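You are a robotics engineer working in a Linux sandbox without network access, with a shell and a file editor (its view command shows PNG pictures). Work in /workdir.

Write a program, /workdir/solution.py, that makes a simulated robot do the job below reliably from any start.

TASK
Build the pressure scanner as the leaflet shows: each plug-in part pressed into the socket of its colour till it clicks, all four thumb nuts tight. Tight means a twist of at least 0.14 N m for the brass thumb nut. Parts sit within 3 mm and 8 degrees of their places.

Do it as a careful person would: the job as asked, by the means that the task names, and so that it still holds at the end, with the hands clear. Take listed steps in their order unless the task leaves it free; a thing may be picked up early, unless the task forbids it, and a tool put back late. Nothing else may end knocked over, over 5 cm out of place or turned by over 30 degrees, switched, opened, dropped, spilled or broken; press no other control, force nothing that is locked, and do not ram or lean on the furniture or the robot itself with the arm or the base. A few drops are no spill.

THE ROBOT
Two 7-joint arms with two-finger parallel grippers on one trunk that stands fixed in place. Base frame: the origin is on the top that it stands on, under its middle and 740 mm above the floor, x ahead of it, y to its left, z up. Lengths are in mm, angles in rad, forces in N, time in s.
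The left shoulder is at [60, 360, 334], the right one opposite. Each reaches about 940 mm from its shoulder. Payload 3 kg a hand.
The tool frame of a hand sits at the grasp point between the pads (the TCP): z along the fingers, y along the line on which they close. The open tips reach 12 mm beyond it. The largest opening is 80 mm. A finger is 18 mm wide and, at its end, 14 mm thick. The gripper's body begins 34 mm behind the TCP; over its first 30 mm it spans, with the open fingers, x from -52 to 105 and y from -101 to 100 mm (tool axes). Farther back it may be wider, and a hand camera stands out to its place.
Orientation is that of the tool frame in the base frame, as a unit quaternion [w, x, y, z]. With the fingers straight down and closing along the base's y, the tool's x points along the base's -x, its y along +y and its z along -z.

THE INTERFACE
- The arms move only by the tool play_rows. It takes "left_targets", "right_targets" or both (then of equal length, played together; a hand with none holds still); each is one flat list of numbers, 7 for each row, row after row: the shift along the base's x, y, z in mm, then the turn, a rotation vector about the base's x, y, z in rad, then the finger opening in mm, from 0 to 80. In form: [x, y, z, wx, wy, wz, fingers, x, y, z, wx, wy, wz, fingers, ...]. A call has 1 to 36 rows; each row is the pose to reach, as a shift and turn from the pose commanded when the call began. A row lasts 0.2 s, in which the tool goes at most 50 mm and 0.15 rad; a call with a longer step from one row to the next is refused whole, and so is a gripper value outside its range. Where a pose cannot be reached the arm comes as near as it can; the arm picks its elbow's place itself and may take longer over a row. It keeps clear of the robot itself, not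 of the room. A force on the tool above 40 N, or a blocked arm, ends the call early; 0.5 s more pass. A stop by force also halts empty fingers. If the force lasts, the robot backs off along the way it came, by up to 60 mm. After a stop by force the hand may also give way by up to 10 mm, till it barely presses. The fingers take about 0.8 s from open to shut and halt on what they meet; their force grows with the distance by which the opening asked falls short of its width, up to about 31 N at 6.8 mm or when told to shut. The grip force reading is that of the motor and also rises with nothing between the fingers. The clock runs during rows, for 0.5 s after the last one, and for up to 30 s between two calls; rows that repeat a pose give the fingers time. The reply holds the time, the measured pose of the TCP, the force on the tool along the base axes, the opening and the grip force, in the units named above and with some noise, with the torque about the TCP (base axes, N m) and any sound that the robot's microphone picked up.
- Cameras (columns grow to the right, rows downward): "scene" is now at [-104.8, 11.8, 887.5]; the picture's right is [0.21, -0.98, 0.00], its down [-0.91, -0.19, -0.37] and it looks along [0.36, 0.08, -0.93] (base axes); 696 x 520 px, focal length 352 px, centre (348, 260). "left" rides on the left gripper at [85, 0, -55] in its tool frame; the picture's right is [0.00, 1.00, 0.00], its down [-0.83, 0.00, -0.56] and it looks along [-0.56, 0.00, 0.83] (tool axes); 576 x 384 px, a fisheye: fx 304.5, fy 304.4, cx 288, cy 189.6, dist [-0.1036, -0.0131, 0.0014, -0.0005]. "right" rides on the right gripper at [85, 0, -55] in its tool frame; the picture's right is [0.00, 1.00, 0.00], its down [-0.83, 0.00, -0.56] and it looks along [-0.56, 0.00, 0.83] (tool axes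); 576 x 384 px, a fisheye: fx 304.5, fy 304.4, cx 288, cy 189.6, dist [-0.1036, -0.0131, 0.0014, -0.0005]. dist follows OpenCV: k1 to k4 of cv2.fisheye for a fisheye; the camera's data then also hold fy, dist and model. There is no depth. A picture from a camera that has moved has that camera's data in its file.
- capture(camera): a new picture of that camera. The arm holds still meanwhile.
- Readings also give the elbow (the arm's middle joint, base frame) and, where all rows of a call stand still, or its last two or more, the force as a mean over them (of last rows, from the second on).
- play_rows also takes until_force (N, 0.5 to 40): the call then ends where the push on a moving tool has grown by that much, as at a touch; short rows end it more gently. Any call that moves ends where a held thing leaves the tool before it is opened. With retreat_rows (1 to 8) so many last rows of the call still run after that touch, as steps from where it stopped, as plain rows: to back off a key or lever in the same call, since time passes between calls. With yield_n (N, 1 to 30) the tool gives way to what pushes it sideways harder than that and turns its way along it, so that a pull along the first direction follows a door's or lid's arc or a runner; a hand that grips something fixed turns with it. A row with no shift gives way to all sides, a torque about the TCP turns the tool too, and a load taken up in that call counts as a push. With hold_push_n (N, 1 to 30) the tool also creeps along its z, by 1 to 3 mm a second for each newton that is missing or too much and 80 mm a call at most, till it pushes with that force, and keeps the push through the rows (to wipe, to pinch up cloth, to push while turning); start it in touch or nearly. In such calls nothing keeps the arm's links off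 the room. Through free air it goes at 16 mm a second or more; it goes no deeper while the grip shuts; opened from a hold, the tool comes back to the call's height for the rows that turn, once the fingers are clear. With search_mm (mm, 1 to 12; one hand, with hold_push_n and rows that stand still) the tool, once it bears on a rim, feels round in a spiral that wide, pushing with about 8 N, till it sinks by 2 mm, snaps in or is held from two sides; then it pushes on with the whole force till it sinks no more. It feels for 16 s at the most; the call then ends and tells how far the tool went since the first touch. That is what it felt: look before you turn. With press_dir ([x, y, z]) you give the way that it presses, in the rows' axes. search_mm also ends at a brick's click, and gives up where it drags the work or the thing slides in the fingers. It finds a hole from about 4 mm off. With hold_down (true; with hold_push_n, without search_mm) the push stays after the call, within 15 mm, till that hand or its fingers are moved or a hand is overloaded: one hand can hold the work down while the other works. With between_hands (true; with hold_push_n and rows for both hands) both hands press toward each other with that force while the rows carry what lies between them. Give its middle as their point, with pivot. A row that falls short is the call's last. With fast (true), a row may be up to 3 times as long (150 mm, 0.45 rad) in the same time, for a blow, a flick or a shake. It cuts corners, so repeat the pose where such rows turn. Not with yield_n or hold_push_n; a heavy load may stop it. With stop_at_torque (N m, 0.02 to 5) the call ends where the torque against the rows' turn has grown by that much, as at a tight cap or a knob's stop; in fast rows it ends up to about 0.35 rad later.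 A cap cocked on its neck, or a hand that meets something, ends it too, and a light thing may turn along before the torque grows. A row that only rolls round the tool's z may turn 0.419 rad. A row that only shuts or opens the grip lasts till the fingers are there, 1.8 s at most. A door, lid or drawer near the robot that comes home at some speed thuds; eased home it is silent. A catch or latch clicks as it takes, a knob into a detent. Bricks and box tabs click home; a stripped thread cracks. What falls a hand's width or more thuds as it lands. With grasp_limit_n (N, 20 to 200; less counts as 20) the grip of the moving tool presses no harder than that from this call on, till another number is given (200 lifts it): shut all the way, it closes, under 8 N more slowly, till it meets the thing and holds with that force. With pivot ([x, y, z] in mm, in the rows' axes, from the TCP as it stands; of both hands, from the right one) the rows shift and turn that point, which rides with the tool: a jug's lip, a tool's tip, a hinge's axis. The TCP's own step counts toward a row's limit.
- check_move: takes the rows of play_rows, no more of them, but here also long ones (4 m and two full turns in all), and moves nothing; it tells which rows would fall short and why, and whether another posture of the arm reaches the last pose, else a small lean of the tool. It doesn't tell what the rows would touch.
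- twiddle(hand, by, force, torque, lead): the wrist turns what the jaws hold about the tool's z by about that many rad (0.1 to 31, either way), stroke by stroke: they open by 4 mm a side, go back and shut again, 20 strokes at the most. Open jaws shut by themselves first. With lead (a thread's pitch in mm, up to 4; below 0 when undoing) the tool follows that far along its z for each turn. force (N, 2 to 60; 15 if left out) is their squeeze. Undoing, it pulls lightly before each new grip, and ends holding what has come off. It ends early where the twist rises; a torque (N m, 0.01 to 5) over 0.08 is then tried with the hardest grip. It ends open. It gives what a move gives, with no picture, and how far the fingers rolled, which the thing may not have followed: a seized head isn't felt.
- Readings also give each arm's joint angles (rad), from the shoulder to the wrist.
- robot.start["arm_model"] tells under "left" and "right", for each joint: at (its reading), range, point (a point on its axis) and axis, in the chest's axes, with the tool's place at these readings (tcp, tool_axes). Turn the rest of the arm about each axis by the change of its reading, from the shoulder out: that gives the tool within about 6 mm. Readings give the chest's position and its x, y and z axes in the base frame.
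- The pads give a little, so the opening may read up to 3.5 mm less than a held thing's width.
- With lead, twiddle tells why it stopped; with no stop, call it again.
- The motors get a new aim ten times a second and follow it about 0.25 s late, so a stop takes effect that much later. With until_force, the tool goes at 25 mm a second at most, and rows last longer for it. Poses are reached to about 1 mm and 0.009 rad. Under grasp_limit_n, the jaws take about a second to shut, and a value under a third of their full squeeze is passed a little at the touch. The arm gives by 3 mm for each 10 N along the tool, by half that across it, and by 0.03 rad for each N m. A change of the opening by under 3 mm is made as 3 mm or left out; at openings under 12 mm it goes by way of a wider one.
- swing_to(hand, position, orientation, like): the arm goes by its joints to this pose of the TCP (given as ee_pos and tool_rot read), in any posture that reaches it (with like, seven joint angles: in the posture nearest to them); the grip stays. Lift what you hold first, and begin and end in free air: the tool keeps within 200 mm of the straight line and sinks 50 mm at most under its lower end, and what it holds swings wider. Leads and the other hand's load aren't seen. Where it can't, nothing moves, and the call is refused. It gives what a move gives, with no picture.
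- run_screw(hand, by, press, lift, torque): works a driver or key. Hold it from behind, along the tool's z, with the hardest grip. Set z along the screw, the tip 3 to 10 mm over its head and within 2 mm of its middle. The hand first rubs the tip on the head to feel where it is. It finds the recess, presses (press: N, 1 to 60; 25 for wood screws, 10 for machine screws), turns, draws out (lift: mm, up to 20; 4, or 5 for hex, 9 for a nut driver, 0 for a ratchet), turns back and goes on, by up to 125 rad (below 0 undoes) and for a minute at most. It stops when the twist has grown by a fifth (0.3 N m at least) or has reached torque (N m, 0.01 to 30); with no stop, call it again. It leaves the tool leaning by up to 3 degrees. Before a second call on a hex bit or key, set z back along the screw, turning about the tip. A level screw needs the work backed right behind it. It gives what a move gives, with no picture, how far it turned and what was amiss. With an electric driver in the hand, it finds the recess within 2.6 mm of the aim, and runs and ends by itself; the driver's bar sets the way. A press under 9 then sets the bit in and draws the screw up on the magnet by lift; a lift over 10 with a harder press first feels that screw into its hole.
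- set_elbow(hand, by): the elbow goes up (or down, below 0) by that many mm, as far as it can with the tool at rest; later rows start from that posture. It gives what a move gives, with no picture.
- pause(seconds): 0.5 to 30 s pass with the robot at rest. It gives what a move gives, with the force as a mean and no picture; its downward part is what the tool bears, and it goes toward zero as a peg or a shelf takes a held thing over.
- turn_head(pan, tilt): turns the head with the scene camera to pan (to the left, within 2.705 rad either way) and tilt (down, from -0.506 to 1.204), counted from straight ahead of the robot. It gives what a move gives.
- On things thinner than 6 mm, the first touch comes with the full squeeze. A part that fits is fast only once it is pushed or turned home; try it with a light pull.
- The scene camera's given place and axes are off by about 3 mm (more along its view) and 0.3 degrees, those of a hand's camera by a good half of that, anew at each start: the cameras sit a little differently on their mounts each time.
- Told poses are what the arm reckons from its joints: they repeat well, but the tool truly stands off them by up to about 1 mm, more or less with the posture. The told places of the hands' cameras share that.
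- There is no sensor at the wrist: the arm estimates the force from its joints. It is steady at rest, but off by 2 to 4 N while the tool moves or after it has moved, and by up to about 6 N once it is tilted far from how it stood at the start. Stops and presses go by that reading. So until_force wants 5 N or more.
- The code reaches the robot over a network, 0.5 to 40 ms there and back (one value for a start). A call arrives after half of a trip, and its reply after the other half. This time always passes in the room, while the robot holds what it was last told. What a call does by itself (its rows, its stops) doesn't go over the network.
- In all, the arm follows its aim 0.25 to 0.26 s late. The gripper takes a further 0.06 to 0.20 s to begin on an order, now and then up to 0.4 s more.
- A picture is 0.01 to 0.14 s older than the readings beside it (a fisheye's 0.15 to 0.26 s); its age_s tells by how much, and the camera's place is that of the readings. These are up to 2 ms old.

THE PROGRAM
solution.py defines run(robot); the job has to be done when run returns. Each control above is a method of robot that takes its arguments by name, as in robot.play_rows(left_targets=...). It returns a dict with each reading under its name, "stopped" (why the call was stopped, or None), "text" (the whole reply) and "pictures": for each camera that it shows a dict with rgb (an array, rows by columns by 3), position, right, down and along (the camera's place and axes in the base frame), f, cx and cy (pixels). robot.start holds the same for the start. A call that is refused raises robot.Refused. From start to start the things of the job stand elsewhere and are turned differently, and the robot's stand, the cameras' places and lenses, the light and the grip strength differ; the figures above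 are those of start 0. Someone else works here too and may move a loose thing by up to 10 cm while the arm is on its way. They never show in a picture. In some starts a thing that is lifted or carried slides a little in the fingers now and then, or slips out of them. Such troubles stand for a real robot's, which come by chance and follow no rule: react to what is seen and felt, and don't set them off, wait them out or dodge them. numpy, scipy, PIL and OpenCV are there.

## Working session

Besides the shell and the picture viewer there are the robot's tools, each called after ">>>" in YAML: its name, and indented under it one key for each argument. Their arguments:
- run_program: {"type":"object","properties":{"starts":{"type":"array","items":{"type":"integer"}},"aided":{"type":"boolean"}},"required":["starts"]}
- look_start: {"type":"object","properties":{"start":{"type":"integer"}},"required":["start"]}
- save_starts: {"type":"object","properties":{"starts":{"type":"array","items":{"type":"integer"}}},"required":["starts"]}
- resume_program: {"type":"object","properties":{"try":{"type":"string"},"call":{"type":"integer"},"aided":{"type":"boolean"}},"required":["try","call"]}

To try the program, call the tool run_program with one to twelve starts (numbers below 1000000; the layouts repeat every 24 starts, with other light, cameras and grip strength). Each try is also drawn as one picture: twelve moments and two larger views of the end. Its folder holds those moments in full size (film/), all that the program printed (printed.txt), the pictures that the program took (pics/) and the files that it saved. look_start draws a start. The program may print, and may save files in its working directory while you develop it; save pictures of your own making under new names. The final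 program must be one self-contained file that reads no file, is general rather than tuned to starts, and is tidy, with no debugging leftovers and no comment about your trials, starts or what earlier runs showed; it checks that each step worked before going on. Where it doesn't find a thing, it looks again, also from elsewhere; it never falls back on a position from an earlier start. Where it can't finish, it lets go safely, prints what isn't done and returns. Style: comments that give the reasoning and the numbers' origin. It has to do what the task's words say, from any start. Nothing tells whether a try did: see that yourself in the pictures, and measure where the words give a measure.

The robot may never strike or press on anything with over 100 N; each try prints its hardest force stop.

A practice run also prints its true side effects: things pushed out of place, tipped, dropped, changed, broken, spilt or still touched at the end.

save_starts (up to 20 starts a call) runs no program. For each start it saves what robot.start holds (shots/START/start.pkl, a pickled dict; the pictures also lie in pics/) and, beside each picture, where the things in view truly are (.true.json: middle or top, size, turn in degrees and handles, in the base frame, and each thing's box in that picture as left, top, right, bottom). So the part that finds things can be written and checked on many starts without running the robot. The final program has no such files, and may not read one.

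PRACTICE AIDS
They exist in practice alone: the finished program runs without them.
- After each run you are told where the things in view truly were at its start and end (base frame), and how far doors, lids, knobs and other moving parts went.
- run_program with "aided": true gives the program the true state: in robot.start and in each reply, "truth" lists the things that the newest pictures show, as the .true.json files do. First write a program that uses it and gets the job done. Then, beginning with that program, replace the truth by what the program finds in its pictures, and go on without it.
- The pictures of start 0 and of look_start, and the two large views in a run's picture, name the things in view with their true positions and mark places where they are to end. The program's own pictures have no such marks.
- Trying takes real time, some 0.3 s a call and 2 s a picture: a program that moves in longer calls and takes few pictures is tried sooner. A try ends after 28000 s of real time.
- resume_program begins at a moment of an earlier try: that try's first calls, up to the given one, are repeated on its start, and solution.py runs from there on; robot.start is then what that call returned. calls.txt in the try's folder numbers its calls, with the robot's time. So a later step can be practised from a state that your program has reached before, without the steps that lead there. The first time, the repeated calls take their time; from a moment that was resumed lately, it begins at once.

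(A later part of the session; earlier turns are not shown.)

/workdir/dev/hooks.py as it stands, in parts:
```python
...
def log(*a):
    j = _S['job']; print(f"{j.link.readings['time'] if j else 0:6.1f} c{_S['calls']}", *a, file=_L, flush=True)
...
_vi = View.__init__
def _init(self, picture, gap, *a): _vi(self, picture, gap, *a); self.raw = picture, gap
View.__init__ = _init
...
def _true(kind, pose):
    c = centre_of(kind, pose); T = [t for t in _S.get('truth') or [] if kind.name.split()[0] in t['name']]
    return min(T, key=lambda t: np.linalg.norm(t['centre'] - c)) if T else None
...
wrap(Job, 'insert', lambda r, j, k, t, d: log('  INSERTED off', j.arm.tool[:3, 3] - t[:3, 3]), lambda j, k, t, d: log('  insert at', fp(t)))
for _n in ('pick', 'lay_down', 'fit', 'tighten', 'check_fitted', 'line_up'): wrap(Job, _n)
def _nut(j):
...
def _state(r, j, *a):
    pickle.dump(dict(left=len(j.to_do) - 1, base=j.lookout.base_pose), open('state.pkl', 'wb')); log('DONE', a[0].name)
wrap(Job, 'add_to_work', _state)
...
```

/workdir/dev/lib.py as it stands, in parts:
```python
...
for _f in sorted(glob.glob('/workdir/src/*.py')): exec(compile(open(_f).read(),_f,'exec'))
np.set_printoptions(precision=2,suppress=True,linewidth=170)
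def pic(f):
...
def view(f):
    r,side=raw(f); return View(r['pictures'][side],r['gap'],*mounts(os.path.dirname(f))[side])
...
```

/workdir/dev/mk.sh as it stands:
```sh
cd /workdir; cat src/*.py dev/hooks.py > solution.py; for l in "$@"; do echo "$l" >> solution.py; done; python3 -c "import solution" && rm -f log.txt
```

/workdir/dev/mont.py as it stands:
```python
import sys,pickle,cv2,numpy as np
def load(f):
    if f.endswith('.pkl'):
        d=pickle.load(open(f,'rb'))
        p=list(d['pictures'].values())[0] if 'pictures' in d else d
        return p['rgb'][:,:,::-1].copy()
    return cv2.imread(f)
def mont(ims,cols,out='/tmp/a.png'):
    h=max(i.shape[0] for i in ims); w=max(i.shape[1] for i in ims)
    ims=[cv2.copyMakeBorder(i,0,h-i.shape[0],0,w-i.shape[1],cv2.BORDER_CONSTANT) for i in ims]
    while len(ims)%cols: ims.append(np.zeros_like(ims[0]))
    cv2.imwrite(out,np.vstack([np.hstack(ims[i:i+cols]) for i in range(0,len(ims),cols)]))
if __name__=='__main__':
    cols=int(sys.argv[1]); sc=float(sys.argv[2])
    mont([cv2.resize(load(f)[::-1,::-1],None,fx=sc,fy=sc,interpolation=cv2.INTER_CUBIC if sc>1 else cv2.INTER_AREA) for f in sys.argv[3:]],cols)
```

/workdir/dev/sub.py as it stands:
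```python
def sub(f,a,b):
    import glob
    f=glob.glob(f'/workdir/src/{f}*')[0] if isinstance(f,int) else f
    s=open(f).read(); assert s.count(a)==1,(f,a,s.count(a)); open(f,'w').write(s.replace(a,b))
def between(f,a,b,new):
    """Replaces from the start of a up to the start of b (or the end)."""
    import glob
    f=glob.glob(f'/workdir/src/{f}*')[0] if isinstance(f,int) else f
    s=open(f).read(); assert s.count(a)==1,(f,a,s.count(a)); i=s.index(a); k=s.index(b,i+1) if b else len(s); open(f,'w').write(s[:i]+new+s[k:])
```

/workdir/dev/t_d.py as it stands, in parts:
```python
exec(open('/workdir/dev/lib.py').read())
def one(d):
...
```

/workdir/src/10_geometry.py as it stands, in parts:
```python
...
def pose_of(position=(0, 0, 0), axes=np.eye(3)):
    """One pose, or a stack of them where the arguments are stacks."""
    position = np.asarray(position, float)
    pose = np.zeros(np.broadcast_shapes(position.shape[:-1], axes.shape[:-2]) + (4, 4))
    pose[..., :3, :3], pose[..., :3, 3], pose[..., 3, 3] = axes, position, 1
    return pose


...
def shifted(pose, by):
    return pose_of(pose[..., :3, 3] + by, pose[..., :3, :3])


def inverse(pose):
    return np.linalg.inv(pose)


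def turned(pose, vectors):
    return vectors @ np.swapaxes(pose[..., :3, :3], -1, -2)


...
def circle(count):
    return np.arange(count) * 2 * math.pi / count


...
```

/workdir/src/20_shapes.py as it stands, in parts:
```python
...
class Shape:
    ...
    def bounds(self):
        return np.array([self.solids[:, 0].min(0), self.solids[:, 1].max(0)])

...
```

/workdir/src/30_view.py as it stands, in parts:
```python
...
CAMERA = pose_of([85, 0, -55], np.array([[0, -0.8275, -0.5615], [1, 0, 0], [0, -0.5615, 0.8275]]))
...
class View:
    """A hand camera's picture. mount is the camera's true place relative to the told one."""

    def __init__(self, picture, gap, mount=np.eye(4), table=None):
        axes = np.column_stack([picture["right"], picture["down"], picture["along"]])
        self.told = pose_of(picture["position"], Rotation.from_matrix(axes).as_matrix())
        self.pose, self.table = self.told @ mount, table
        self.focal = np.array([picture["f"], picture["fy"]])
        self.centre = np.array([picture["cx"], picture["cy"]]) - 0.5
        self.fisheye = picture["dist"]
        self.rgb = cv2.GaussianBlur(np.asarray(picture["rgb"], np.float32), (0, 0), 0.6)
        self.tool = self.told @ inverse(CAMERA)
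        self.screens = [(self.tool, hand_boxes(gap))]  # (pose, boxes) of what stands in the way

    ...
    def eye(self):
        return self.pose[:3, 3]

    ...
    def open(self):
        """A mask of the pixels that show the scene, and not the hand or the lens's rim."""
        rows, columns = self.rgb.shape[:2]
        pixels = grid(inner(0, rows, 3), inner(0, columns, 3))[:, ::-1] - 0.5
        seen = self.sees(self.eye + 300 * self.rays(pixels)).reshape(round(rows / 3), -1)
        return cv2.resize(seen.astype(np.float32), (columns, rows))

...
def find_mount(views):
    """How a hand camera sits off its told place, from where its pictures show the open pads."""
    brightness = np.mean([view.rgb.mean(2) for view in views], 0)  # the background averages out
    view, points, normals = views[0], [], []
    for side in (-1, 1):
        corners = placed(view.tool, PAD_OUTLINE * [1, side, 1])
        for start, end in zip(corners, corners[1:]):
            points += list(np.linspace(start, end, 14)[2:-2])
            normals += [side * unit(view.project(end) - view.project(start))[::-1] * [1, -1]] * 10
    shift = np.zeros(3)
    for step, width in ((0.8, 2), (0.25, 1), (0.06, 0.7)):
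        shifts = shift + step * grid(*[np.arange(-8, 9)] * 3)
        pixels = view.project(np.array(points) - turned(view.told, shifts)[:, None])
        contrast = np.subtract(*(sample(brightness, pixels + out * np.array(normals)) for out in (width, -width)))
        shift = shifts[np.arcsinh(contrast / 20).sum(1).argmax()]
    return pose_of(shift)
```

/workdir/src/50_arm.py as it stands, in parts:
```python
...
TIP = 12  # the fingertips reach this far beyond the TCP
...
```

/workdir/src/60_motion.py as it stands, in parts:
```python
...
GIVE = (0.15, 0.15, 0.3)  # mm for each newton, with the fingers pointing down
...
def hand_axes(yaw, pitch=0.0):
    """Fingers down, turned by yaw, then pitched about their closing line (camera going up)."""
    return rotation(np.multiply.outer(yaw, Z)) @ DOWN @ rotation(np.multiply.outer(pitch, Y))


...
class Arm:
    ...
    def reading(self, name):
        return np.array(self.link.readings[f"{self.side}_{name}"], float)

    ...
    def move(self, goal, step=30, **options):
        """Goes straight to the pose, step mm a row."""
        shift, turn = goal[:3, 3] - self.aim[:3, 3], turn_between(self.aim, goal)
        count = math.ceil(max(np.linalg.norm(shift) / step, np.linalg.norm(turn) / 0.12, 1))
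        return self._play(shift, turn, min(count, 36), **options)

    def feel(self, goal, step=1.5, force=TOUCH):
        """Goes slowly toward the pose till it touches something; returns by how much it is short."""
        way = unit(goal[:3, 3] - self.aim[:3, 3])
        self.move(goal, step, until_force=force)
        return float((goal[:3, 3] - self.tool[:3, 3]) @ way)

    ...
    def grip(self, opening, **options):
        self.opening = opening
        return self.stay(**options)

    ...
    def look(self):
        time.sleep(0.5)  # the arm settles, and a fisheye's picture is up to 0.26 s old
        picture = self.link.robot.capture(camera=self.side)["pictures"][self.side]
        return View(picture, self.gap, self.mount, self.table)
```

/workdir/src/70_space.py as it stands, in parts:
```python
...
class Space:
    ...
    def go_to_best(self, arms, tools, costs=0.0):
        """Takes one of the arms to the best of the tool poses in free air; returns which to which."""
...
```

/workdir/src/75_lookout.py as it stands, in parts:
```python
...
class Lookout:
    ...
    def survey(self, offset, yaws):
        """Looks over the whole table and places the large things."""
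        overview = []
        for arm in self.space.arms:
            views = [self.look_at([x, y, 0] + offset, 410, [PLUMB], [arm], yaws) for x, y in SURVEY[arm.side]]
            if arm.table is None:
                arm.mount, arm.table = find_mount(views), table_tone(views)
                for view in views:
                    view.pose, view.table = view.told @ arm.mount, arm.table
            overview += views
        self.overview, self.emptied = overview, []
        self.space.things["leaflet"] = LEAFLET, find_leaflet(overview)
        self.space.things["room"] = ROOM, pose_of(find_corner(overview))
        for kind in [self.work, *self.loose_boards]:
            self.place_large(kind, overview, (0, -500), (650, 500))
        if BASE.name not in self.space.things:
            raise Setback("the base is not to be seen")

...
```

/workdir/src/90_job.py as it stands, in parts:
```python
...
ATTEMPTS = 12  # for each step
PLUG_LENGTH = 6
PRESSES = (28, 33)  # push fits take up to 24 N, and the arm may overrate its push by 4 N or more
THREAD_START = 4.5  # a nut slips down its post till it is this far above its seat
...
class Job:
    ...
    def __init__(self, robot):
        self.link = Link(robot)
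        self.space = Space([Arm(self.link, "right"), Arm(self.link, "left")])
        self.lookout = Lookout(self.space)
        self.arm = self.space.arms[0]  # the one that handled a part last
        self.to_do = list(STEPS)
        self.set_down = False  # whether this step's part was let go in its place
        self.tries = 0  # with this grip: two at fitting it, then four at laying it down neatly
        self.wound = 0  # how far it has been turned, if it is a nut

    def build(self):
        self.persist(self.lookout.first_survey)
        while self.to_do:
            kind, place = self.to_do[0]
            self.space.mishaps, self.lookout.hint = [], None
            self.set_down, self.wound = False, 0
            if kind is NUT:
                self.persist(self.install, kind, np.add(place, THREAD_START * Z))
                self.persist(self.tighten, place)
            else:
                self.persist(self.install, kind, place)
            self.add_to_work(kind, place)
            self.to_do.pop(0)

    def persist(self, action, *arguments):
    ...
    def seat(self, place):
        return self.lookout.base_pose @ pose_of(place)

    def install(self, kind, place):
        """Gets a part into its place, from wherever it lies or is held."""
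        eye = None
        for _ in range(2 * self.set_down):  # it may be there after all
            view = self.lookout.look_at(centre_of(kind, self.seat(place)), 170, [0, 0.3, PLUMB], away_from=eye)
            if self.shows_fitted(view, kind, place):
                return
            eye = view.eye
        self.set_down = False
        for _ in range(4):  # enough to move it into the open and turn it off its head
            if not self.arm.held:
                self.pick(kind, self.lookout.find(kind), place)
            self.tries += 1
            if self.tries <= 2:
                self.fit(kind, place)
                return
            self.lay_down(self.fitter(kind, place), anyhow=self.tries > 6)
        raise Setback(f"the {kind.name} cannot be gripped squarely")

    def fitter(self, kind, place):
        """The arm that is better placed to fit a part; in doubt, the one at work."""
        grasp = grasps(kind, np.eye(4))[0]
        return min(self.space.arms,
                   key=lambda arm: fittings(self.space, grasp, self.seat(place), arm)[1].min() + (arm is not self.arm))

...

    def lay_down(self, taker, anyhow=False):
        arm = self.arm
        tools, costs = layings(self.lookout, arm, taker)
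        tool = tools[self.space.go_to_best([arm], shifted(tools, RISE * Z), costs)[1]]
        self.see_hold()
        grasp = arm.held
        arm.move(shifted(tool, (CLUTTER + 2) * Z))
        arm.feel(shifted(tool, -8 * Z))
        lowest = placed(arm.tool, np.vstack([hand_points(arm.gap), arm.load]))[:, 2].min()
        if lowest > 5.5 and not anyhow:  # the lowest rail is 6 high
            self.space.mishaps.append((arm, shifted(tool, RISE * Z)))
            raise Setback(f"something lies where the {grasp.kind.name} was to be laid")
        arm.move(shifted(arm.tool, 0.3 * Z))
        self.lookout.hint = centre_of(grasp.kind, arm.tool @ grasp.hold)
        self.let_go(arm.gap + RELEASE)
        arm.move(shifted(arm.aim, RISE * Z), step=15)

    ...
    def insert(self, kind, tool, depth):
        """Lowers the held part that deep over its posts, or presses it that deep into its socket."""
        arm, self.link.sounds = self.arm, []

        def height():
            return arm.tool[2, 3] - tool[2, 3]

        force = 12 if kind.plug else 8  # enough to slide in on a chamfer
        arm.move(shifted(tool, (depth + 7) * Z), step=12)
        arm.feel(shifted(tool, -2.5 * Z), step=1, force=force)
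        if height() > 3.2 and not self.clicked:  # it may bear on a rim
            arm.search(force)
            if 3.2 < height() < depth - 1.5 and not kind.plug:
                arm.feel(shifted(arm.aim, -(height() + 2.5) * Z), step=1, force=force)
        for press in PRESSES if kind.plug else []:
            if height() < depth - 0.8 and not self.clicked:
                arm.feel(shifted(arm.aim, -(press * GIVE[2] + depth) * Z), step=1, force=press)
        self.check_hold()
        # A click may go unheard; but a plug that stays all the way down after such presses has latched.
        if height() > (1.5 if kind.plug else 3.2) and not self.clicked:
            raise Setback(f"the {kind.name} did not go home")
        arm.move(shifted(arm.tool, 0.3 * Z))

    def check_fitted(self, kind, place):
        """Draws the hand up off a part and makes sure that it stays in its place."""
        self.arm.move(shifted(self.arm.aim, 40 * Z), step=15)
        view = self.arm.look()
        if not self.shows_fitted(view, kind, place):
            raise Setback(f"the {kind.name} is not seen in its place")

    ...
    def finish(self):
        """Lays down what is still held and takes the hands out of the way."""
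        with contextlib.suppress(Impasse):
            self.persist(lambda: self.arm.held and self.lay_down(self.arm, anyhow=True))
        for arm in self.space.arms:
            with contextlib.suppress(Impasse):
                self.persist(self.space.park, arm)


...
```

```bash
cd /workdir && cat > /tmp/e.py <<'E'
exec(open('dev/sub.py').read())
between(30,'''    """A hand camera's picture. mount''','        self.focal =','''    """A hand camera's picture. mount is the camera's true place relative to its nominal one."""

    def __init__(self, picture, tcp, gap, mount, table):
        axes = Rotation.from_matrix(np.column_stack([picture["right"], picture["down"], picture["along"]]))
        # The picture's own place may be 2 mm off that of the TCP, by which the arm moves.
        self.tool = pose_of(tcp, axes.as_matrix() @ CAMERA[:3, :3].T)
        self.pose, self.table = self.tool @ CAMERA @ mount, table
''')
sub(30,'        self.tool = self.told @ inverse(CAMERA)\n','')
sub(30,'sits off its told place','sits off its nominal place')
sub(30,'turned(view.told, shifts)','turned(view.pose, shifts)')
sub(75,'view.told @ arm.mount','view.pose @ arm.mount')
sub(60,'View(picture, self.gap, self.mount, self.table)','View(picture, self.reading("ee_pos"), self.gap, self.mount, self.table)')
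# laying down
sub(90,"self.tries = 0  # with this grip: two at fitting it, then four at laying it down neatly","self.tries = 0  # with this grip: two at fitting it, the rest at laying it down")
sub(90,"self.lay_down(self.fitter(kind, place), anyhow=self.tries > 6)","self.lay_down(self.fitter(kind, place), LEEWAY * (self.tries - 2))")
sub(90,'''    def lay_down(self, taker, anyhow=False):
''','''    def lay_down(self, taker, leeway):
        """Lays the held part down for the taker, unless it comes to rest more than leeway too high."""
''')
sub(90,"if lowest > 5.5 and not anyhow:  # the lowest rail is 6 high","if lowest > leeway:")
sub(90,"self.lay_down(self.arm, anyhow=True)","self.lay_down(self.arm, np.inf)")
sub(90,'''PLUG_LENGTH = 6
''','''LEEWAY = 5.5  # under the lowest rail's height; more with each try, as a part may hang lower than it seems
PLUG_LENGTH = 6
''')
# pressing home
sub(90,'''                self.persist(self.install, kind, place)
            self.add_to_work''','''                self.persist(self.install, kind, place)
            if kind.plug and not self.clicked:
                self.persist(self.press_home, kind, place)
            self.add_to_work''')
sub(90,'''        # A click may go unheard; but a plug that stays all the way down after such presses has latched.
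        if height() > (1.5 if kind.plug else 3.2) and not self.clicked:''','''        if height() > 3.2 and not self.clicked:''')
sub(90,'''    def check_fitted(self, kind, place):''','''    def press_home(self, kind, place):
        """Presses with shut fingers on a plug that is in its socket but was not heard to click.

        Either it clicks now, or its click went unheard before.
        """
        top = self.seat(place)[:3, 3] + (kind.shape.bounds[1, 2] + TIP) * Z
        self.arm = arm = self.space.go_to_best(self.space.arms, pose_of(top + 40 * Z, hand_axes(circle(16))))[0]
        arm.grip(0)
        arm.move(shifted(arm.aim, -34 * Z), step=12)
        arm.feel(shifted(arm.aim, -(PRESSES[-1] * GIVE[2] + 10) * Z), step=0.6, force=PRESSES[-1])
        self.check_fitted(kind, place)

    def check_fitted(self, kind, place):''')
sub('dev/hooks.py',"def _init(self, picture, gap, *a): _vi(self, picture, gap, *a); self.raw = picture, gap","def _init(self, picture, tcp, gap, *a): _vi(self, picture, tcp, gap, *a); self.raw = dict(picture, tcp=tcp), gap")
sub('dev/lib.py',"np.set_printoptions(precision=2","""_vi=View.__init__
def _init(self,p,gap,mount=np.eye(4),table=None):
    T=pose_of(p['position'],Rotation.from_matrix(np.column_stack([p['right'],p['down'],p['along']])).as_matrix())@inverse(CAMERA)
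    _vi(self,p,p.get('tcp',T[:3,3]),gap,mount,table)
View.__init__=_init
np.set_printoptions(precision=2""")
sub('dev/hooks.py',"'check_fitted', 'line_up')","'check_fitted', 'line_up', 'press_home')")
sub('dev/hooks.py',"log('DONE', a[0].name)","log('DONE', a[0].name, (_true(a[0], j.seat(a[1])) or {}).get('centre'))")
E
python3 /tmp/e.py && cat >> /tmp/exp.txt <<'E'
E
sh dev/mk.sh "STEPS=STEPS[:4]" "_ins=Job.insert" "def _weak(j,*a):" "    global PRESSES; PRESSES=()" "    try: return _ins(j,*a)" "    finally: PRESSES=(28,33)" "Job.insert=_weak" "wrap(Job,'press_home',before=lambda j,k,p: log('UNLATCHED',(_true(k,j.seat(p)) or {}).get('centre')))"
```

```text
(no output)
```

>>> run_program:
  starts: [250,254]
  aided: true

```text
start 250: the program ran to its end; ended at 370 s after 200 calls; force stops 0; side effects: none; picture: runs/045_start250/film.png
truly, at the start (base frame, mm): scanner base middle [314.0, -175.0, 28.0], turned 59.0 degrees; sensor board middle [197.0, 11.0, 19.0], turned -24.0 degrees; logger board middle [495.0, 80.0, 6.0], turned 36.0 degrees; steel spacer middle [439.0, -266.0, 10.0], turned 129.0 degrees; steel spacer middle [375.0, 9.0, 10.0], turned -138.0 degrees; steel spacer middle [139.0, -153.0, 10.0], turned -167.0 degrees; steel spacer middle [403.0, -381.0, 10.0], turned 168.0 degrees; red pressure sensor middle [399.0, -531.0, 12.0], turned 84.0 degrees; yellow pressure sensor middle [311.0, -401.0, 12.0], turned 77.0 degrees; blue pressure sensor middle [294.0, -543.0, 12.0], turned 55.0 degrees; white pressure sensor middle [342.0, -532.0, 12.0], turned 78.0 degrees; controller module middle [28.0, -230.0, 8.0], turned -153.0 degrees; terminal block middle [210.0, -557.0, 10.0], turned -52.0 degrees; brass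 thumb nut middle [288.0, 172.0, 6.0], turned -10.0 degrees; brass thumb nut middle [290.0, -54.0, 6.0], turned -23.0 degrees; brass thumb nut middle [179.0, -217.0, 6.0], turned 148.0 degrees
truly, at the end (base frame, mm): scanner base middle [314.0, -175.0, 28.0], turned 59.0 degrees; sensor board middle [314.0, -176.0, 29.0], turned 58.0 degrees; logger board middle [495.0, 80.0, 6.0], turned 36.0 degrees; steel spacer middle [439.0, -266.0, 10.0], turned 129.0 degrees; steel spacer middle [375.0, 9.0, 10.0], turned -138.0 degrees; steel spacer middle [139.0, -153.0, 10.0], turned -167.0 degrees; steel spacer middle [403.0, -381.0, 10.0], turned 168.0 degrees; red pressure sensor middle [399.0, -531.0, 12.0], turned 84.0 degrees; yellow pressure sensor middle [333.0, -206.0, 37.0], turned 58.0 degrees; blue pressure sensor middle [349.0, -179.0, 37.0], turned 58.0 degrees; white pressure sensor middle [366.0, -152.0, 37.0], turned -122.0 degrees; controller module middle [28.0, -230.0, 8.0], turned -153.0 degrees; terminal block middle [210.0, -557.0, 10.0], turned -52.0 degrees; brass thumb nut middle [288.0, 172.0, 6.0], turned -10.0 degrees; brass thumb nut middle [290.0, -54.0, 6.0], turned -23.0 degrees; brass thumb nut middle [179.0, -217.0, 6.0], turned 148.0 degrees
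Trying again: the sensor board has shifted in the fingers.
The pressure scanner is built.

start 254: the program ran to its end; ended at 289 s after 160 calls; force stops 0; side effects: none; picture: runs/045_start254/film.png
truly, at the start (base frame, mm): scanner base middle [350.0, 16.0, 28.0], turned -134.0 degrees; sensor board middle [151.0, 47.0, 8.0], turned 75.0 degrees; logger board middle [417.0, 272.0, 14.0], turned 88.0 degrees; steel spacer middle [261.0, -374.0, 10.0], turned -140.0 degrees; steel spacer middle [394.0, -128.0, 10.0], turned 22.0 degrees; steel spacer middle [170.0, -68.0, 10.0], turned 43.0 degrees; steel spacer middle [91.0, -140.0, 10.0], turned -54.0 degrees; red pressure sensor middle [113.0, -208.0, 12.0], turned 161.0 degrees; yellow pressure sensor middle [398.0, -185.0, 12.0], turned 101.0 degrees; blue pressure sensor middle [93.0, -76.0, 12.0], turned 28.0 degrees; white pressure sensor middle [383.0, -286.0, 12.0], turned -8.0 degrees; controller module middle [215.0, -311.0, 8.0], turned 110.0 degrees; terminal block middle [308.0, -271.0, 8.0], turned -178.0 degrees; brass thumb nut middle [136.0, -33.0, 6.0], turned 5.0 degrees; brass thumb nut middle [258.0, 151.0, 6.0], turned 84.0 degrees; brass thumb nut middle [311.0, 193.0, 6.0], turned -149.0 degrees
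truly, at the end (base frame, mm): scanner base middle [350.0, 16.0, 28.0], turned -134.0 degrees; sensor board middle [349.0, 17.0, 29.0], turned -134.0 degrees; logger board middle [417.0, 272.0, 14.0], turned 88.0 degrees; steel spacer middle [261.0, -374.0, 10.0], turned -140.0 degrees; steel spacer middle [394.0, -128.0, 10.0], turned 22.0 degrees; steel spacer middle [170.0, -68.0, 10.0], turned 43.0 degrees; steel spacer middle [91.0, -140.0, 10.0], turned -54.0 degrees; red pressure sensor middle [113.0, -208.0, 12.0], turned 161.0 degrees; yellow pressure sensor middle [337.0, 50.0, 37.0], turned 47.0 degrees; blue pressure sensor middle [315.0, 27.0, 37.0], turned 46.0 degrees; white pressure sensor middle [293.0, 4.0, 37.0], turned 46.0 degrees; controller module middle [215.0, -311.0, 8.0], turned 110.0 degrees; terminal block middle [308.0, -271.0, 8.0], turned -178.0 degrees; brass thumb nut middle [136.0, -33.0, 6.0], turned 5.0 degrees; brass thumb nut middle [258.0, 151.0, 6.0], turned 84.0 degrees; brass thumb nut middle [311.0, 193.0, 6.0], turned -149.0 degrees
Trying again: the blue sensor has shifted in the fingers.
The pressure scanner is built.
```

```bash
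cd /workdir && dev/lg 045 -g 'UNLATCHED|HEARD|INSERTED|seated|DONE|  grip|until_force.: (12|33)' | cut -c1-140
```

```text
250:c38 grip 13.7 27.3 f0.44 e0.63 c0.39 [0.4 0.1 -0.3]
250:c50 INSERTED off [0.8 -0.9 0.6]
250:c53 seated f0.51 e0.62 c0.64 [0.5 -1. 0.4] yaw -0 tilt 0.1
250:c53 DONE sensor board [314.0, -176.0, 29.0]
250:c70 grip 17.2 27.3 f0.42 e0.48 c0.73 [0. -0.1 0. ]
250:c77 . play_ r [366.5 -150.8 46.1] F [-0.9 1. 3. ] gap 17.2 {'until_force': 12} STOP touch
250:c78 INSERTED off [0.2 -0. 1.6]
250:c81 seated f0.50 e0.52 c0.94 [-0.1 0.1 1.1] yaw -0 tilt 0.2
250:c81 UNLATCHED [366.0, -151.0, 38.0]
250:c85 . play_ r [367. -150.6 61.3] F [-2.1 0.3 8. ] gap 0.0 {'until_force': 33} STOP touch HEARD snap
250:c87 seated f0.60 e0.63 c0.90 [0.1 0.4 -0.6] yaw -1 tilt 0.9
250:c87 DONE white sensor [366.0, -151.0, 37.0]
250:c100 grip 17.6 26.8 f0.37 e0.42 c0.75 [-0.9 -0. 0.5]
250:c126 grip 17.2 27.1 f0.28 e0.34 c0.62 [0.7 0. -0. ]
250:c133 . play_ l [349.4 -180.6 45.6] F [0. 4.7 8.4] gap 17.2 {'until_force': 12}
250:c134 INSERTED off [1.1 -0.1 2. ]
250:c137 seated f0.48 e0.55 c0.76 [0. 0. 2.1] yaw -0 tilt 0.4
250:c137 UNLATCHED [349.0, -180.0, 38.0]
250:c141 . play_ l [350.4 -180.4 62. ] F [0.1 0.7 2. ] gap 0.0 {'until_force': 33} STOP touch HEARD snap
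250:c143 seated f0.41 e0.48 c0.69 [0. -0.1 0.7] yaw -1 tilt 0.6
250:c143 DONE blue sensor [350.0, -179.0, 37.0]
250:c158 grip 17.6 27.4 f0.55 e0.70 c0.57 [-1.3 -0. 0.5]
250:c180 grip 17.2 27.0 f0.39 e0.50 c0.58 [-0. 0.1 -0. ]
250:c187 . play_ l [332. -207.2 45.3] F [-0.2 3.1 7.9] gap 17.2 {'until_force': 12}
250:c188 INSERTED off [0.1 -0.1 1.7]
250:c191 seated f0.56 e0.61 c0.84 [0.4 0.7 0.9] yaw -0 tilt 0.4
250:c191 UNLATCHED [332.0, -206.0, 38.0]
250:c195 . play_ l [331.6 -207.9 62.2] F [-1.2 0.1 1.4] gap 0.0 {'until_force': 33} STOP touch HEARD snap
250:c197 seated f0.52 e0.59 c0.77 [-0. -0. -0.2] yaw -0 tilt 1.0
250:c197 DONE yellow sensor [333.0, -206.0, 37.0]
254:c34 grip 35.2 35.0 f0.45 e0.62 c0.46 [-0.9 -0.1 0.1]
254:c43 INSERTED off [0.4 -0.3 -0.2]
254:c46 seated f0.58 e0.67 c0.71 [0.1 0.8 -0.1] yaw 0 tilt 0.1
254:c46 DONE sensor board [350.0, 16.0, 29.0]
254:c62 grip 17.0 35.2 f0.43 e0.51 c0.66 [-1.8 -0.1 -0. ]
254:c69 . play_ l [291.8 4. 45.3] F [-0.2 0.1 8.9] gap 17.0 {'until_force': 12}
254:c70 INSERTED off [-0.4 -0.5 1.3]
254:c73 seated f0.54 e0.59 c0.81 [0.6 -0.3 1. ] yaw 1 tilt 2.1
254:c73 UNLATCHED [293.0, 3.0, 38.0]
254:c77 . play_ l [293.1 3. 61.6] F [0.2 -0.4 0.6] gap 0.0 {'until_force': 33} STOP touch HEARD snap
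254:c79 seated f0.50 e0.55 c0.81 [0.5 -0.1 -0.3] yaw 0 tilt 2.1
254:c79 DONE white sensor [293.0, 3.0, 37.0]
254:c91 grip 17.3 35.3 f0.32 e0.43 c0.48 [0.9 -0.3 -0.4]
254:c114 grip 17.0 34.7 f0.34 e0.43 c0.59 [0.7 -0.2 -0. ]
254:c121 . play_ l [313.3 25.7 45.5] F [1. -0.4 2.3] gap 17.0 {'until_force': 12} STOP touch
254:c122 INSERTED off [0.4 -0.4 1.4]
254:c125 seated f0.41 e0.46 c0.80 [-0.3 0.3 0.7] yaw -0 tilt 0.9
254:c125 UNLATCHED [314.0, 27.0, 38.0]
254:c129 . play_ l [314.1 26.8 61.4] F [-1.7 0.6 6.1] gap 0.0 {'until_force': 33} STOP touch HEARD snap
254:c131 seated f0.43 e0.49 c0.75 [-0.1 0.4 -0.4] yaw -1 tilt 0.6
254:c131 DONE blue sensor [315.0, 27.0, 37.0]
254:c142 grip 17.0 34.7 f0.37 e0.44 c0.65 [0. -0.2 -0. ]
254:c148 . play_ l [337.3 49.9 45.5] F [0.9 -1.8 0.4] gap 17.0 {'until_force': 12} STOP touch
254:c149 INSERTED off [0.6 -0.2 1.4]
254:c152 seated f0.45 e0.51 c0.77 [0.1 0.1 0.7] yaw -0 tilt 1.3
254:c152 UNLATCHED [337.0, 50.0, 38.0]
254:c156 . play_ l [336.9 49.2 61.5] F [-1.2 -1.1 4.9] gap 0.0 {'until_force': 33} STOP touch HEARD snap
254:c158 seated f0.48 e0.55 c0.76 [0.1 0.1 -0.3] yaw -0 tilt 1.5
254:c158 DONE yellow sensor [337.0, 50.0, 37.0]
```

```bash
cd /workdir && sh dev/mk.sh
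```

```text
(no output)
```

>>> run_program:
  starts: [255,256,258,259,260,263]
  aided: true

```text
start 255: the program ran to its end; ended at 1481 s after 790 calls; force stops 0; side effects: none; picture: runs/046_start255/film.png
truly, at the start (base frame, mm): scanner base middle [250.0, -30.0, 28.0], turned -90.0 degrees; sensor board middle [94.0, 174.0, 14.0], turned -96.0 degrees; logger board middle [241.0, 300.0, 6.0], turned 173.0 degrees; steel spacer middle [392.0, 11.0, 10.0], turned -22.0 degrees; steel spacer middle [376.0, -179.0, 10.0], turned 49.0 degrees; steel spacer middle [109.0, -81.0, 10.0], turned -37.0 degrees; steel spacer middle [131.0, 45.0, 10.0], turned 143.0 degrees; red pressure sensor middle [-30.0, -204.0, 12.0], turned 76.0 degrees; yellow pressure sensor middle [135.0, -123.0, 12.0], turned 34.0 degrees; blue pressure sensor middle [356.0, -66.0, 12.0], turned 64.0 degrees; white pressure sensor middle [412.0, -357.0, 12.0], turned 78.0 degrees; controller module middle [163.0, -68.0, 8.0], turned 110.0 degrees; terminal block middle [177.0, -153.0, 10.0], turned 139.0 degrees; brass thumb nut middle [44.0, 214.0, 6.0], turned 138.0 degrees; brass thumb nut middle [395.0, -128.0, 6.0], turned 160.0 degrees; brass thumb nut middle [288.0, 98.0, 6.0], turned 143.0 degrees
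truly, at the end (base frame, mm): scanner base middle [247.0, -27.0, 28.0], turned -90.0 degrees; sensor board middle [247.0, -27.0, 28.0], turned -90.0 degrees; logger board middle [263.0, -27.0, 49.0], turned -90.0 degrees; steel spacer middle [287.0, -89.0, 33.0], turned 49.0 degrees; steel spacer middle [239.0, -89.0, 33.0], turned 157.0 degrees; red pressure sensor middle [215.0, 21.0, 37.0], turned -90.0 degrees; yellow pressure sensor middle [215.0, -11.0, 37.0], turned 90.0 degrees; blue pressure sensor middle [215.0, -43.0, 37.0], turned 89.0 degrees; white pressure sensor middle [214.0, -75.0, 37.0], turned 90.0 degrees; controller module middle [263.0, -11.0, 58.0], turned 90.0 degrees; terminal block middle [262.0, -51.0, 60.0], turned 90.0 degrees; brass thumb nut middle [239.0, 35.0, 51.0], turned -179.0 degrees; brass thumb nut middle [287.0, -89.0, 51.0], turned 92.0 degrees; brass thumb nut middle [287.0, 35.0, 51.0], turned 117.0 degrees; brass thumb nut middle [239.0, -89.0, 51.0], turned -44.0 degrees; aerial middle [365.0, 615.0, 36.0], turned -90.0 degrees
Trying again: there is no free way for the arm.
Trying again: the logger board slipped out of the fingers.
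Trying again: the thumb nut has shifted in the fingers.
The pressure scanner is built.

start 256: the program ran to its end; ended at 1264 s after 725 calls; force stops 0; side effects: none; picture: runs/046_start256/film.png
truly, at the start (base frame, mm): scanner base middle [279.0, -44.0, 28.0], turned 125.0 degrees; sensor board middle [222.0, 210.0, 19.0], turned 96.0 degrees; logger board middle [415.0, 199.0, 16.0], turned -133.0 degrees; steel spacer middle [401.0, 48.0, 10.0], turned 32.0 degrees; steel spacer middle [395.0, -3.0, 10.0], turned 47.0 degrees; steel spacer middle [161.0, -229.0, 10.0], turned 79.0 degrees; steel spacer middle [418.0, -419.0, 10.0], turned 103.0 degrees; red pressure sensor middle [422.0, -126.0, 12.0], turned -135.0 degrees; yellow pressure sensor middle [397.0, -309.0, 12.0], turned -11.0 degrees; blue pressure sensor middle [126.0, -93.0, 12.0], turned 155.0 degrees; white pressure sensor middle [419.0, -375.0, 12.0], turned -77.0 degrees; controller module middle [-3.0, -194.0, 8.0], turned -44.0 degrees; terminal block middle [242.0, -181.0, 10.0], turned -40.0 degrees; brass thumb nut middle [55.0, -87.0, 6.0], turned -110.0 degrees; brass thumb nut middle [382.0, -212.0, 6.0], turned -76.0 degrees; brass thumb nut middle [422.0, -246.0, 6.0], turned -68.0 degrees
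truly, at the end (base frame, mm): scanner base middle [279.0, -42.0, 28.0], turned 126.0 degrees; sensor board middle [280.0, -41.0, 28.0], turned 126.0 degrees; logger board middle [267.0, -51.0, 49.0], turned 126.0 degrees; steel spacer middle [283.0, -116.0, 33.0], turned -2.0 degrees; steel spacer middle [211.0, -15.0, 33.0], turned 40.0 degrees; steel spacer middle [322.0, -88.0, 33.0], turned -177.0 degrees; red pressure sensor middle [334.0, -62.0, 37.0], turned 126.0 degrees; yellow pressure sensor middle [315.0, -36.0, 37.0], turned -54.0 degrees; blue pressure sensor middle [296.0, -10.0, 37.0], turned 126.0 degrees; white pressure sensor middle [277.0, 16.0, 37.0], turned -54.0 degrees; controller module middle [277.0, -65.0, 58.0], turned -54.0 degrees; terminal block middle [253.0, -32.0, 60.0], turned -54.0 degrees; brass thumb nut middle [210.0, -15.0, 51.0], turned 100.0 degrees; brass thumb nut middle [249.0, 13.0, 51.0], turned -112.0 degrees; brass thumb nut middle [322.0, -87.0, 51.0], turned -132.0 degrees; brass thumb nut middle [283.0, -116.0, 51.0], turned -165.0 degrees
Trying again: the logger board has shifted in the fingers.
Trying again: the arm was stopped on its way.
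The pressure scanner is built.

start 258: the program ran to its end; ended at 1316 s after 756 calls; force stops 1, the hardest at 40 N; side effects: none; picture: runs/046_start258/film.png
truly, at the start (base frame, mm): scanner base middle [315.0, 128.0, 28.0], turned -73.0 degrees; sensor board middle [167.0, 139.0, 8.0], turned -99.0 degrees; logger board middle [407.0, 353.0, 15.0], turned -89.0 degrees; steel spacer middle [321.0, 17.0, 10.0], turned -64.0 degrees; steel spacer middle [448.0, -14.0, 10.0], turned 35.0 degrees; steel spacer middle [120.0, -80.0, 10.0], turned -162.0 degrees; steel spacer middle [298.0, -207.0, 10.0], turned -17.0 degrees; red pressure sensor middle [164.0, -145.0, 12.0], turned 171.0 degrees; yellow pressure sensor middle [284.0, 11.0, 12.0], turned -54.0 degrees; blue pressure sensor middle [241.0, 12.0, 12.0], turned 11.0 degrees; white pressure sensor middle [310.0, -57.0, 9.0], turned 99.0 degrees; controller module middle [149.0, -22.0, 8.0], turned 151.0 degrees; terminal block middle [448.0, 115.0, 10.0], turned -103.0 degrees; brass thumb nut middle [263.0, 260.0, 6.0], turned 25.0 degrees; brass thumb nut middle [155.0, 244.0, 6.0], turned -5.0 degrees; brass thumb nut middle [201.0, 265.0, 6.0], turned -155.0 degrees
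truly, at the end (base frame, mm): scanner base middle [315.0, 129.0, 28.0], turned -74.0 degrees; sensor board middle [315.0, 129.0, 28.0], turned -74.0 degrees; logger board middle [331.0, 132.0, 49.0], turned -74.0 degrees; steel spacer middle [324.0, 68.0, 33.0], turned -155.0 degrees; steel spacer middle [371.0, 81.0, 33.0], turned 45.0 degrees; red pressure sensor middle [271.0, 166.0, 37.0], turned -73.0 degrees; yellow pressure sensor middle [280.0, 136.0, 37.0], turned -74.0 degrees; blue pressure sensor middle [289.0, 105.0, 37.0], turned -74.0 degrees; white pressure sensor middle [298.0, 74.0, 37.0], turned 106.0 degrees; controller module middle [326.0, 148.0, 58.0], turned 107.0 degrees; terminal block middle [337.0, 109.0, 60.0], turned -73.0 degrees; brass thumb nut middle [325.0, 67.0, 51.0], turned -22.0 degrees; brass thumb nut middle [336.0, 199.0, 51.0], turned 32.0 degrees; brass thumb nut middle [371.0, 80.0, 51.0], turned 142.0 degrees; brass thumb nut middle [290.0, 186.0, 51.0], turned 176.0 degrees
The pressure scanner is built.

start 259: the program ran to its end; ended at 1268 s after 715 calls; force stops 0; side effects: none; picture: runs/046_start259/film.png
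truly, at the start (base frame, mm): scanner base middle [288.0, 34.0, 28.0], turned -91.0 degrees; sensor board middle [255.0, 213.0, 22.0], turned 96.0 degrees; logger board middle [372.0, 203.0, 20.0], turned 79.0 degrees; steel spacer middle [414.0, -57.0, 10.0], turned -115.0 degrees; steel spacer middle [190.0, 36.0, 10.0], turned -154.0 degrees; steel spacer middle [436.0, -115.0, 10.0], turned -54.0 degrees; steel spacer middle [172.0, -180.0, 10.0], turned 8.0 degrees; red pressure sensor middle [354.0, -295.0, 12.0], turned -139.0 degrees; yellow pressure sensor middle [447.0, 1.0, 12.0], turned 107.0 degrees; blue pressure sensor middle [164.0, 93.0, 12.0], turned 136.0 degrees; white pressure sensor middle [66.0, -97.0, 12.0], turned 133.0 degrees; controller module middle [378.0, -387.0, 8.0], turned 78.0 degrees; terminal block middle [421.0, -340.0, 10.0], turned -177.0 degrees; brass thumb nut middle [100.0, 150.0, 6.0], turned 92.0 degrees; brass thumb nut middle [349.0, 315.0, 6.0], turned 72.0 degrees; brass thumb nut middle [477.0, -275.0, 6.0], turned 87.0 degrees
truly, at the end (base frame, mm): scanner base middle [287.0, 33.0, 28.0], turned -93.0 degrees; sensor board middle [287.0, 33.0, 28.0], turned -93.0 degrees; logger board middle [303.0, 32.0, 49.0], turned -93.0 degrees; steel spacer middle [323.0, -31.0, 33.0], turned -134.0 degrees; steel spacer middle [275.0, -28.0, 33.0], turned 152.0 degrees; red pressure sensor middle [258.0, 83.0, 37.0], turned -93.0 degrees; yellow pressure sensor middle [256.0, 51.0, 37.0], turned 87.0 degrees; blue pressure sensor middle [254.0, 19.0, 37.0], turned 86.0 degrees; white pressure sensor middle [252.0, -13.0, 37.0], turned -94.0 degrees; controller module middle [304.0, 48.0, 58.0], turned 87.0 degrees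; terminal block middle [302.0, 8.0, 60.0], turned -93.0 degrees; brass thumb nut middle [323.0, -31.0, 51.0], turned 27.0 degrees; brass thumb nut middle [330.0, 93.0, 51.0], turned 94.0 degrees; brass thumb nut middle [275.0, -29.0, 51.0], turned 126.0 degrees; brass thumb nut middle [282.0, 95.0, 51.0], turned -93.0 degrees
Trying again: the controller slipped out of the fingers.
The pressure scanner is built.

start 260: the program ran to its end; ended at 1448 s after 793 calls; force stops 0; side effects: none; picture: runs/046_start260/film.png
truly, at the start (base frame, mm): scanner base middle [261.0, 69.0, 28.0], turned -101.0 degrees; sensor board middle [233.0, 371.0, 17.0], turned -80.0 degrees; logger board middle [470.0, 365.0, 6.0], turned 30.0 degrees; steel spacer middle [142.0, -94.0, 10.0], turned -96.0 degrees; steel spacer middle [393.0, 30.0, 10.0], turned 57.0 degrees; steel spacer middle [95.0, 53.0, 10.0], turned -29.0 degrees; steel spacer middle [418.0, -26.0, 10.0], turned 30.0 degrees; red pressure sensor middle [467.0, -241.0, 12.0], turned -169.0 degrees; yellow pressure sensor middle [356.0, -154.0, 18.0], turned -15.0 degrees; blue pressure sensor middle [95.0, -81.0, 12.0], turned -50.0 degrees; white pressure sensor middle [367.0, -32.0, 12.0], turned -143.0 degrees; controller module middle [130.0, -239.0, 8.0], turned 112.0 degrees; terminal block middle [409.0, -135.0, 10.0], turned -62.0 degrees; brass thumb nut middle [105.0, 111.0, 6.0], turned -46.0 degrees; brass thumb nut middle [156.0, 267.0, 6.0], turned 132.0 degrees; brass thumb nut middle [371.0, 131.0, 6.0], turned -89.0 degrees
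truly, at the end (base frame, mm): scanner base middle [259.0, 70.0, 28.0], turned -103.0 degrees; sensor board middle [259.0, 71.0, 28.0], turned -104.0 degrees; logger board middle [275.0, 67.0, 49.0], turned -104.0 degrees; steel spacer middle [284.0, 1.0, 33.0], turned -34.0 degrees; steel spacer middle [237.0, 13.0, 33.0], turned 41.0 degrees; red pressure sensor middle [239.0, 125.0, 37.0], turned -104.0 degrees; yellow pressure sensor middle [232.0, 94.0, 37.0], turned -103.0 degrees; blue pressure sensor middle [224.0, 63.0, 37.0], turned -103.0 degrees; white pressure sensor middle [217.0, 32.0, 37.0], turned -104.0 degrees; controller module middle [278.0, 82.0, 58.0], turned -103.0 degrees; terminal block middle [269.0, 43.0, 60.0], turned -104.0 degrees; brass thumb nut middle [265.0, 133.0, 51.0], turned -91.0 degrees; brass thumb nut middle [284.0, 1.0, 51.0], turned -18.0 degrees; brass thumb nut middle [312.0, 122.0, 51.0], turned -95.0 degrees; brass thumb nut middle [237.0, 12.0, 51.0], turned -178.0 degrees
Trying again: the fingers did not get down round the thumb nut.
The pressure scanner is built.

start 263: the program ran to its end; ended at 1592 s after 849 calls; force stops 0; side effects: none; picture: runs/046_start263/film.png
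truly, at the start (base frame, mm): scanner base middle [269.0, 154.0, 28.0], turned -87.0 degrees; sensor board middle [67.0, 181.0, 16.0], turned 148.0 degrees; logger board middle [301.0, 350.0, 20.0], turned -115.0 degrees; steel spacer middle [105.0, 76.0, 10.0], turned 96.0 degrees; steel spacer middle [406.0, -199.0, 10.0], turned 60.0 degrees; steel spacer middle [43.0, -81.0, 10.0], turned -45.0 degrees; steel spacer middle [338.0, -112.0, 10.0], turned 23.0 degrees; red pressure sensor middle [197.0, 12.0, 9.0], turned -63.0 degrees; yellow pressure sensor middle [109.0, -181.0, 12.0], turned 67.0 degrees; blue pressure sensor middle [347.0, -12.0, 12.0], turned 168.0 degrees; white pressure sensor middle [82.0, -29.0, 12.0], turned 53.0 degrees; controller module middle [381.0, -112.0, 8.0], turned -81.0 degrees; brass thumb nut middle [359.0, 148.0, 6.0], turned -153.0 degrees; brass thumb nut middle [148.0, 38.0, 6.0], turned 115.0 degrees; brass thumb nut middle [256.0, 13.0, 6.0], turned 119.0 degrees; leaflet middle [529.0, 91.0, 133.0], turned -92.0 degrees
truly, at the end (base frame, mm): scanner base middle [270.0, 149.0, 28.0], turned -87.0 degrees; sensor board middle [270.0, 148.0, 28.0], turned -87.0 degrees; logger board middle [286.0, 149.0, 49.0], turned -87.0 degrees; red pressure sensor middle [236.0, 194.0, 37.0], turned 93.0 degrees; yellow pressure sensor middle [238.0, 162.0, 37.0], turned -86.0 degrees; blue pressure sensor middle [239.0, 130.0, 37.0], turned -87.0 degrees; white pressure sensor middle [241.0, 98.0, 37.0], turned -87.0 degrees; controller module middle [286.0, 166.0, 58.0], turned -87.0 degrees; terminal block middle [288.0, 125.0, 60.0], turned 93.0 degrees; brass thumb nut middle [307.0, 212.0, 51.0], turned 175.0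 degrees; brass thumb nut middle [265.0, 86.0, 51.0], turned 46.0 degrees; brass thumb nut middle [260.0, 210.0, 51.0], turned 141.0 degrees; brass thumb nut middle [313.0, 88.0, 51.0], turned 39.0 degrees
Trying again: the sensor board slipped out of the fingers.
Trying again: the yellow sensor has shifted in the fingers.
Trying again: the logger board has shifted in the fingers.
The pressure scanner is built.
```

```bash
cd /workdir; dev/lg 046 -g 'passed its limit|!! [^c]' | grep -v JOINTS | cut -c1-150; for s in 255 256 258 259 260 263; do echo $s $(grep -c 'HEARD.*snap' runs/046_start$s/log.txt) $(dev/lg 046_$s -g TIGHT | sed 's/.*TIGHT//; s/\[.*//' | awk '{print $NF}') grasps $(grep -c GRASP runs/046_start$s/log.txt) searches $(grep -c search_mm runs/046_start$s/log.txt); done; python3 dev/t_d.py 046 | head -6 | cut -c1-60; grep -c search_mm runs/044_*/log.txt
```

```text
255:c132 !! pick Cramped there is no free way for the arm
255:c301 !! pick Setback the logger board slipped out of the fingers
255:c624 !! see_hold Setback the thumb nut has shifted in the fingers
256:c274 !! see_hold Setback the logger board has shifted in the fingers
256:c663 !! pick Setback the arm was stopped on its way
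258:c186 . play_ r [269.8 166.2 42.4] F [-0.1 1.5 1. ] gap 17.2 {'until_force': 28} STOP the force on the tool passed its limit at 40 N (the readings 
259:c679 !! pick Setback the controller slipped out of the fingers
260:c424 !! pick Setback the fingers did not get down round the thumb nut
260:c438 !! pick Setback the fingers did not get down round the thumb nut
263:c36 !! pick Setback the sensor board slipped out of the fingers
263:c160 !! see_hold Setback the yellow sensor has shifted in the fingers
263:c384 !! see_hold Setback the logger board has shifted in the fingers
263:c407 !! see_hold Setback the logger board has shifted in the fingers
255 6 33:TF29 33:TF25 33:TF25 33:TF25 grasps 22 searches 1
256 6 33:TF24 38:TF24 33:TF24 34:TF24 grasps 19 searches 2
258 6 33:TF25 33:TF25 33:TF25 33:TF24 grasps 19 searches 3
259 6 33:TF26 33:TF26 33:TF26 33:TF26 grasps 18 searches 3
260 6 33:TF27 33:TF30 33:TF29 33:TF30 grasps 22 searches 1
263 6 34:TF30 33:TF26 33:TF25 33:TF30 grasps 24 searches 3
left d base mean [ 0.96  0.69 -0.65] sd [0.48 0.69 0.25]
right d base mean [ 0.04 -0.6   0.46] sd [0.52 0.44 0.26]
hover 111 rms [0.93 0.76 0.21] minus d [1.18 1.2  0.66] plus
work 121 rms [0.82 0.74 1.31] minus d [1.25 1.31 1.5 ] plus 
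ins 96 rms [0.51 0.59 0.53] minus d [0.86 0.97 0.82] plus d 
grip [0.5  0.08 0.07] (array([ 0.13, -0.07,  0.04, -0.27]), 
runs/044_start247/log.txt:6
runs/044_start248/log.txt:8
runs/044_start250/log.txt:8
runs/044_start251/log.txt:2
runs/044_start252/log.txt:5
runs/044_start254/log.txt:10
```

```bash
cd /workdir && ls src && cat src/*.py > solution.py && python3 -c "import solution" && awk 'length>120' solution.py | wc -l && wc solution.py && grep -n -i -E "truth|debug|trial|start [0-9]|earlier run|open\(|pickle|imwrite|save" solution.py
```

```text
00_head.py
10_geometry.py
15_colours.py
20_shapes.py
25_parts.py
30_view.py
35_match.py
40_find.py
50_arm.py
60_motion.py
70_space.py
75_lookout.py
80_grasp.py
90_job.py
0
  2121  13189 105565 solution.py
527:    def open(self):
```

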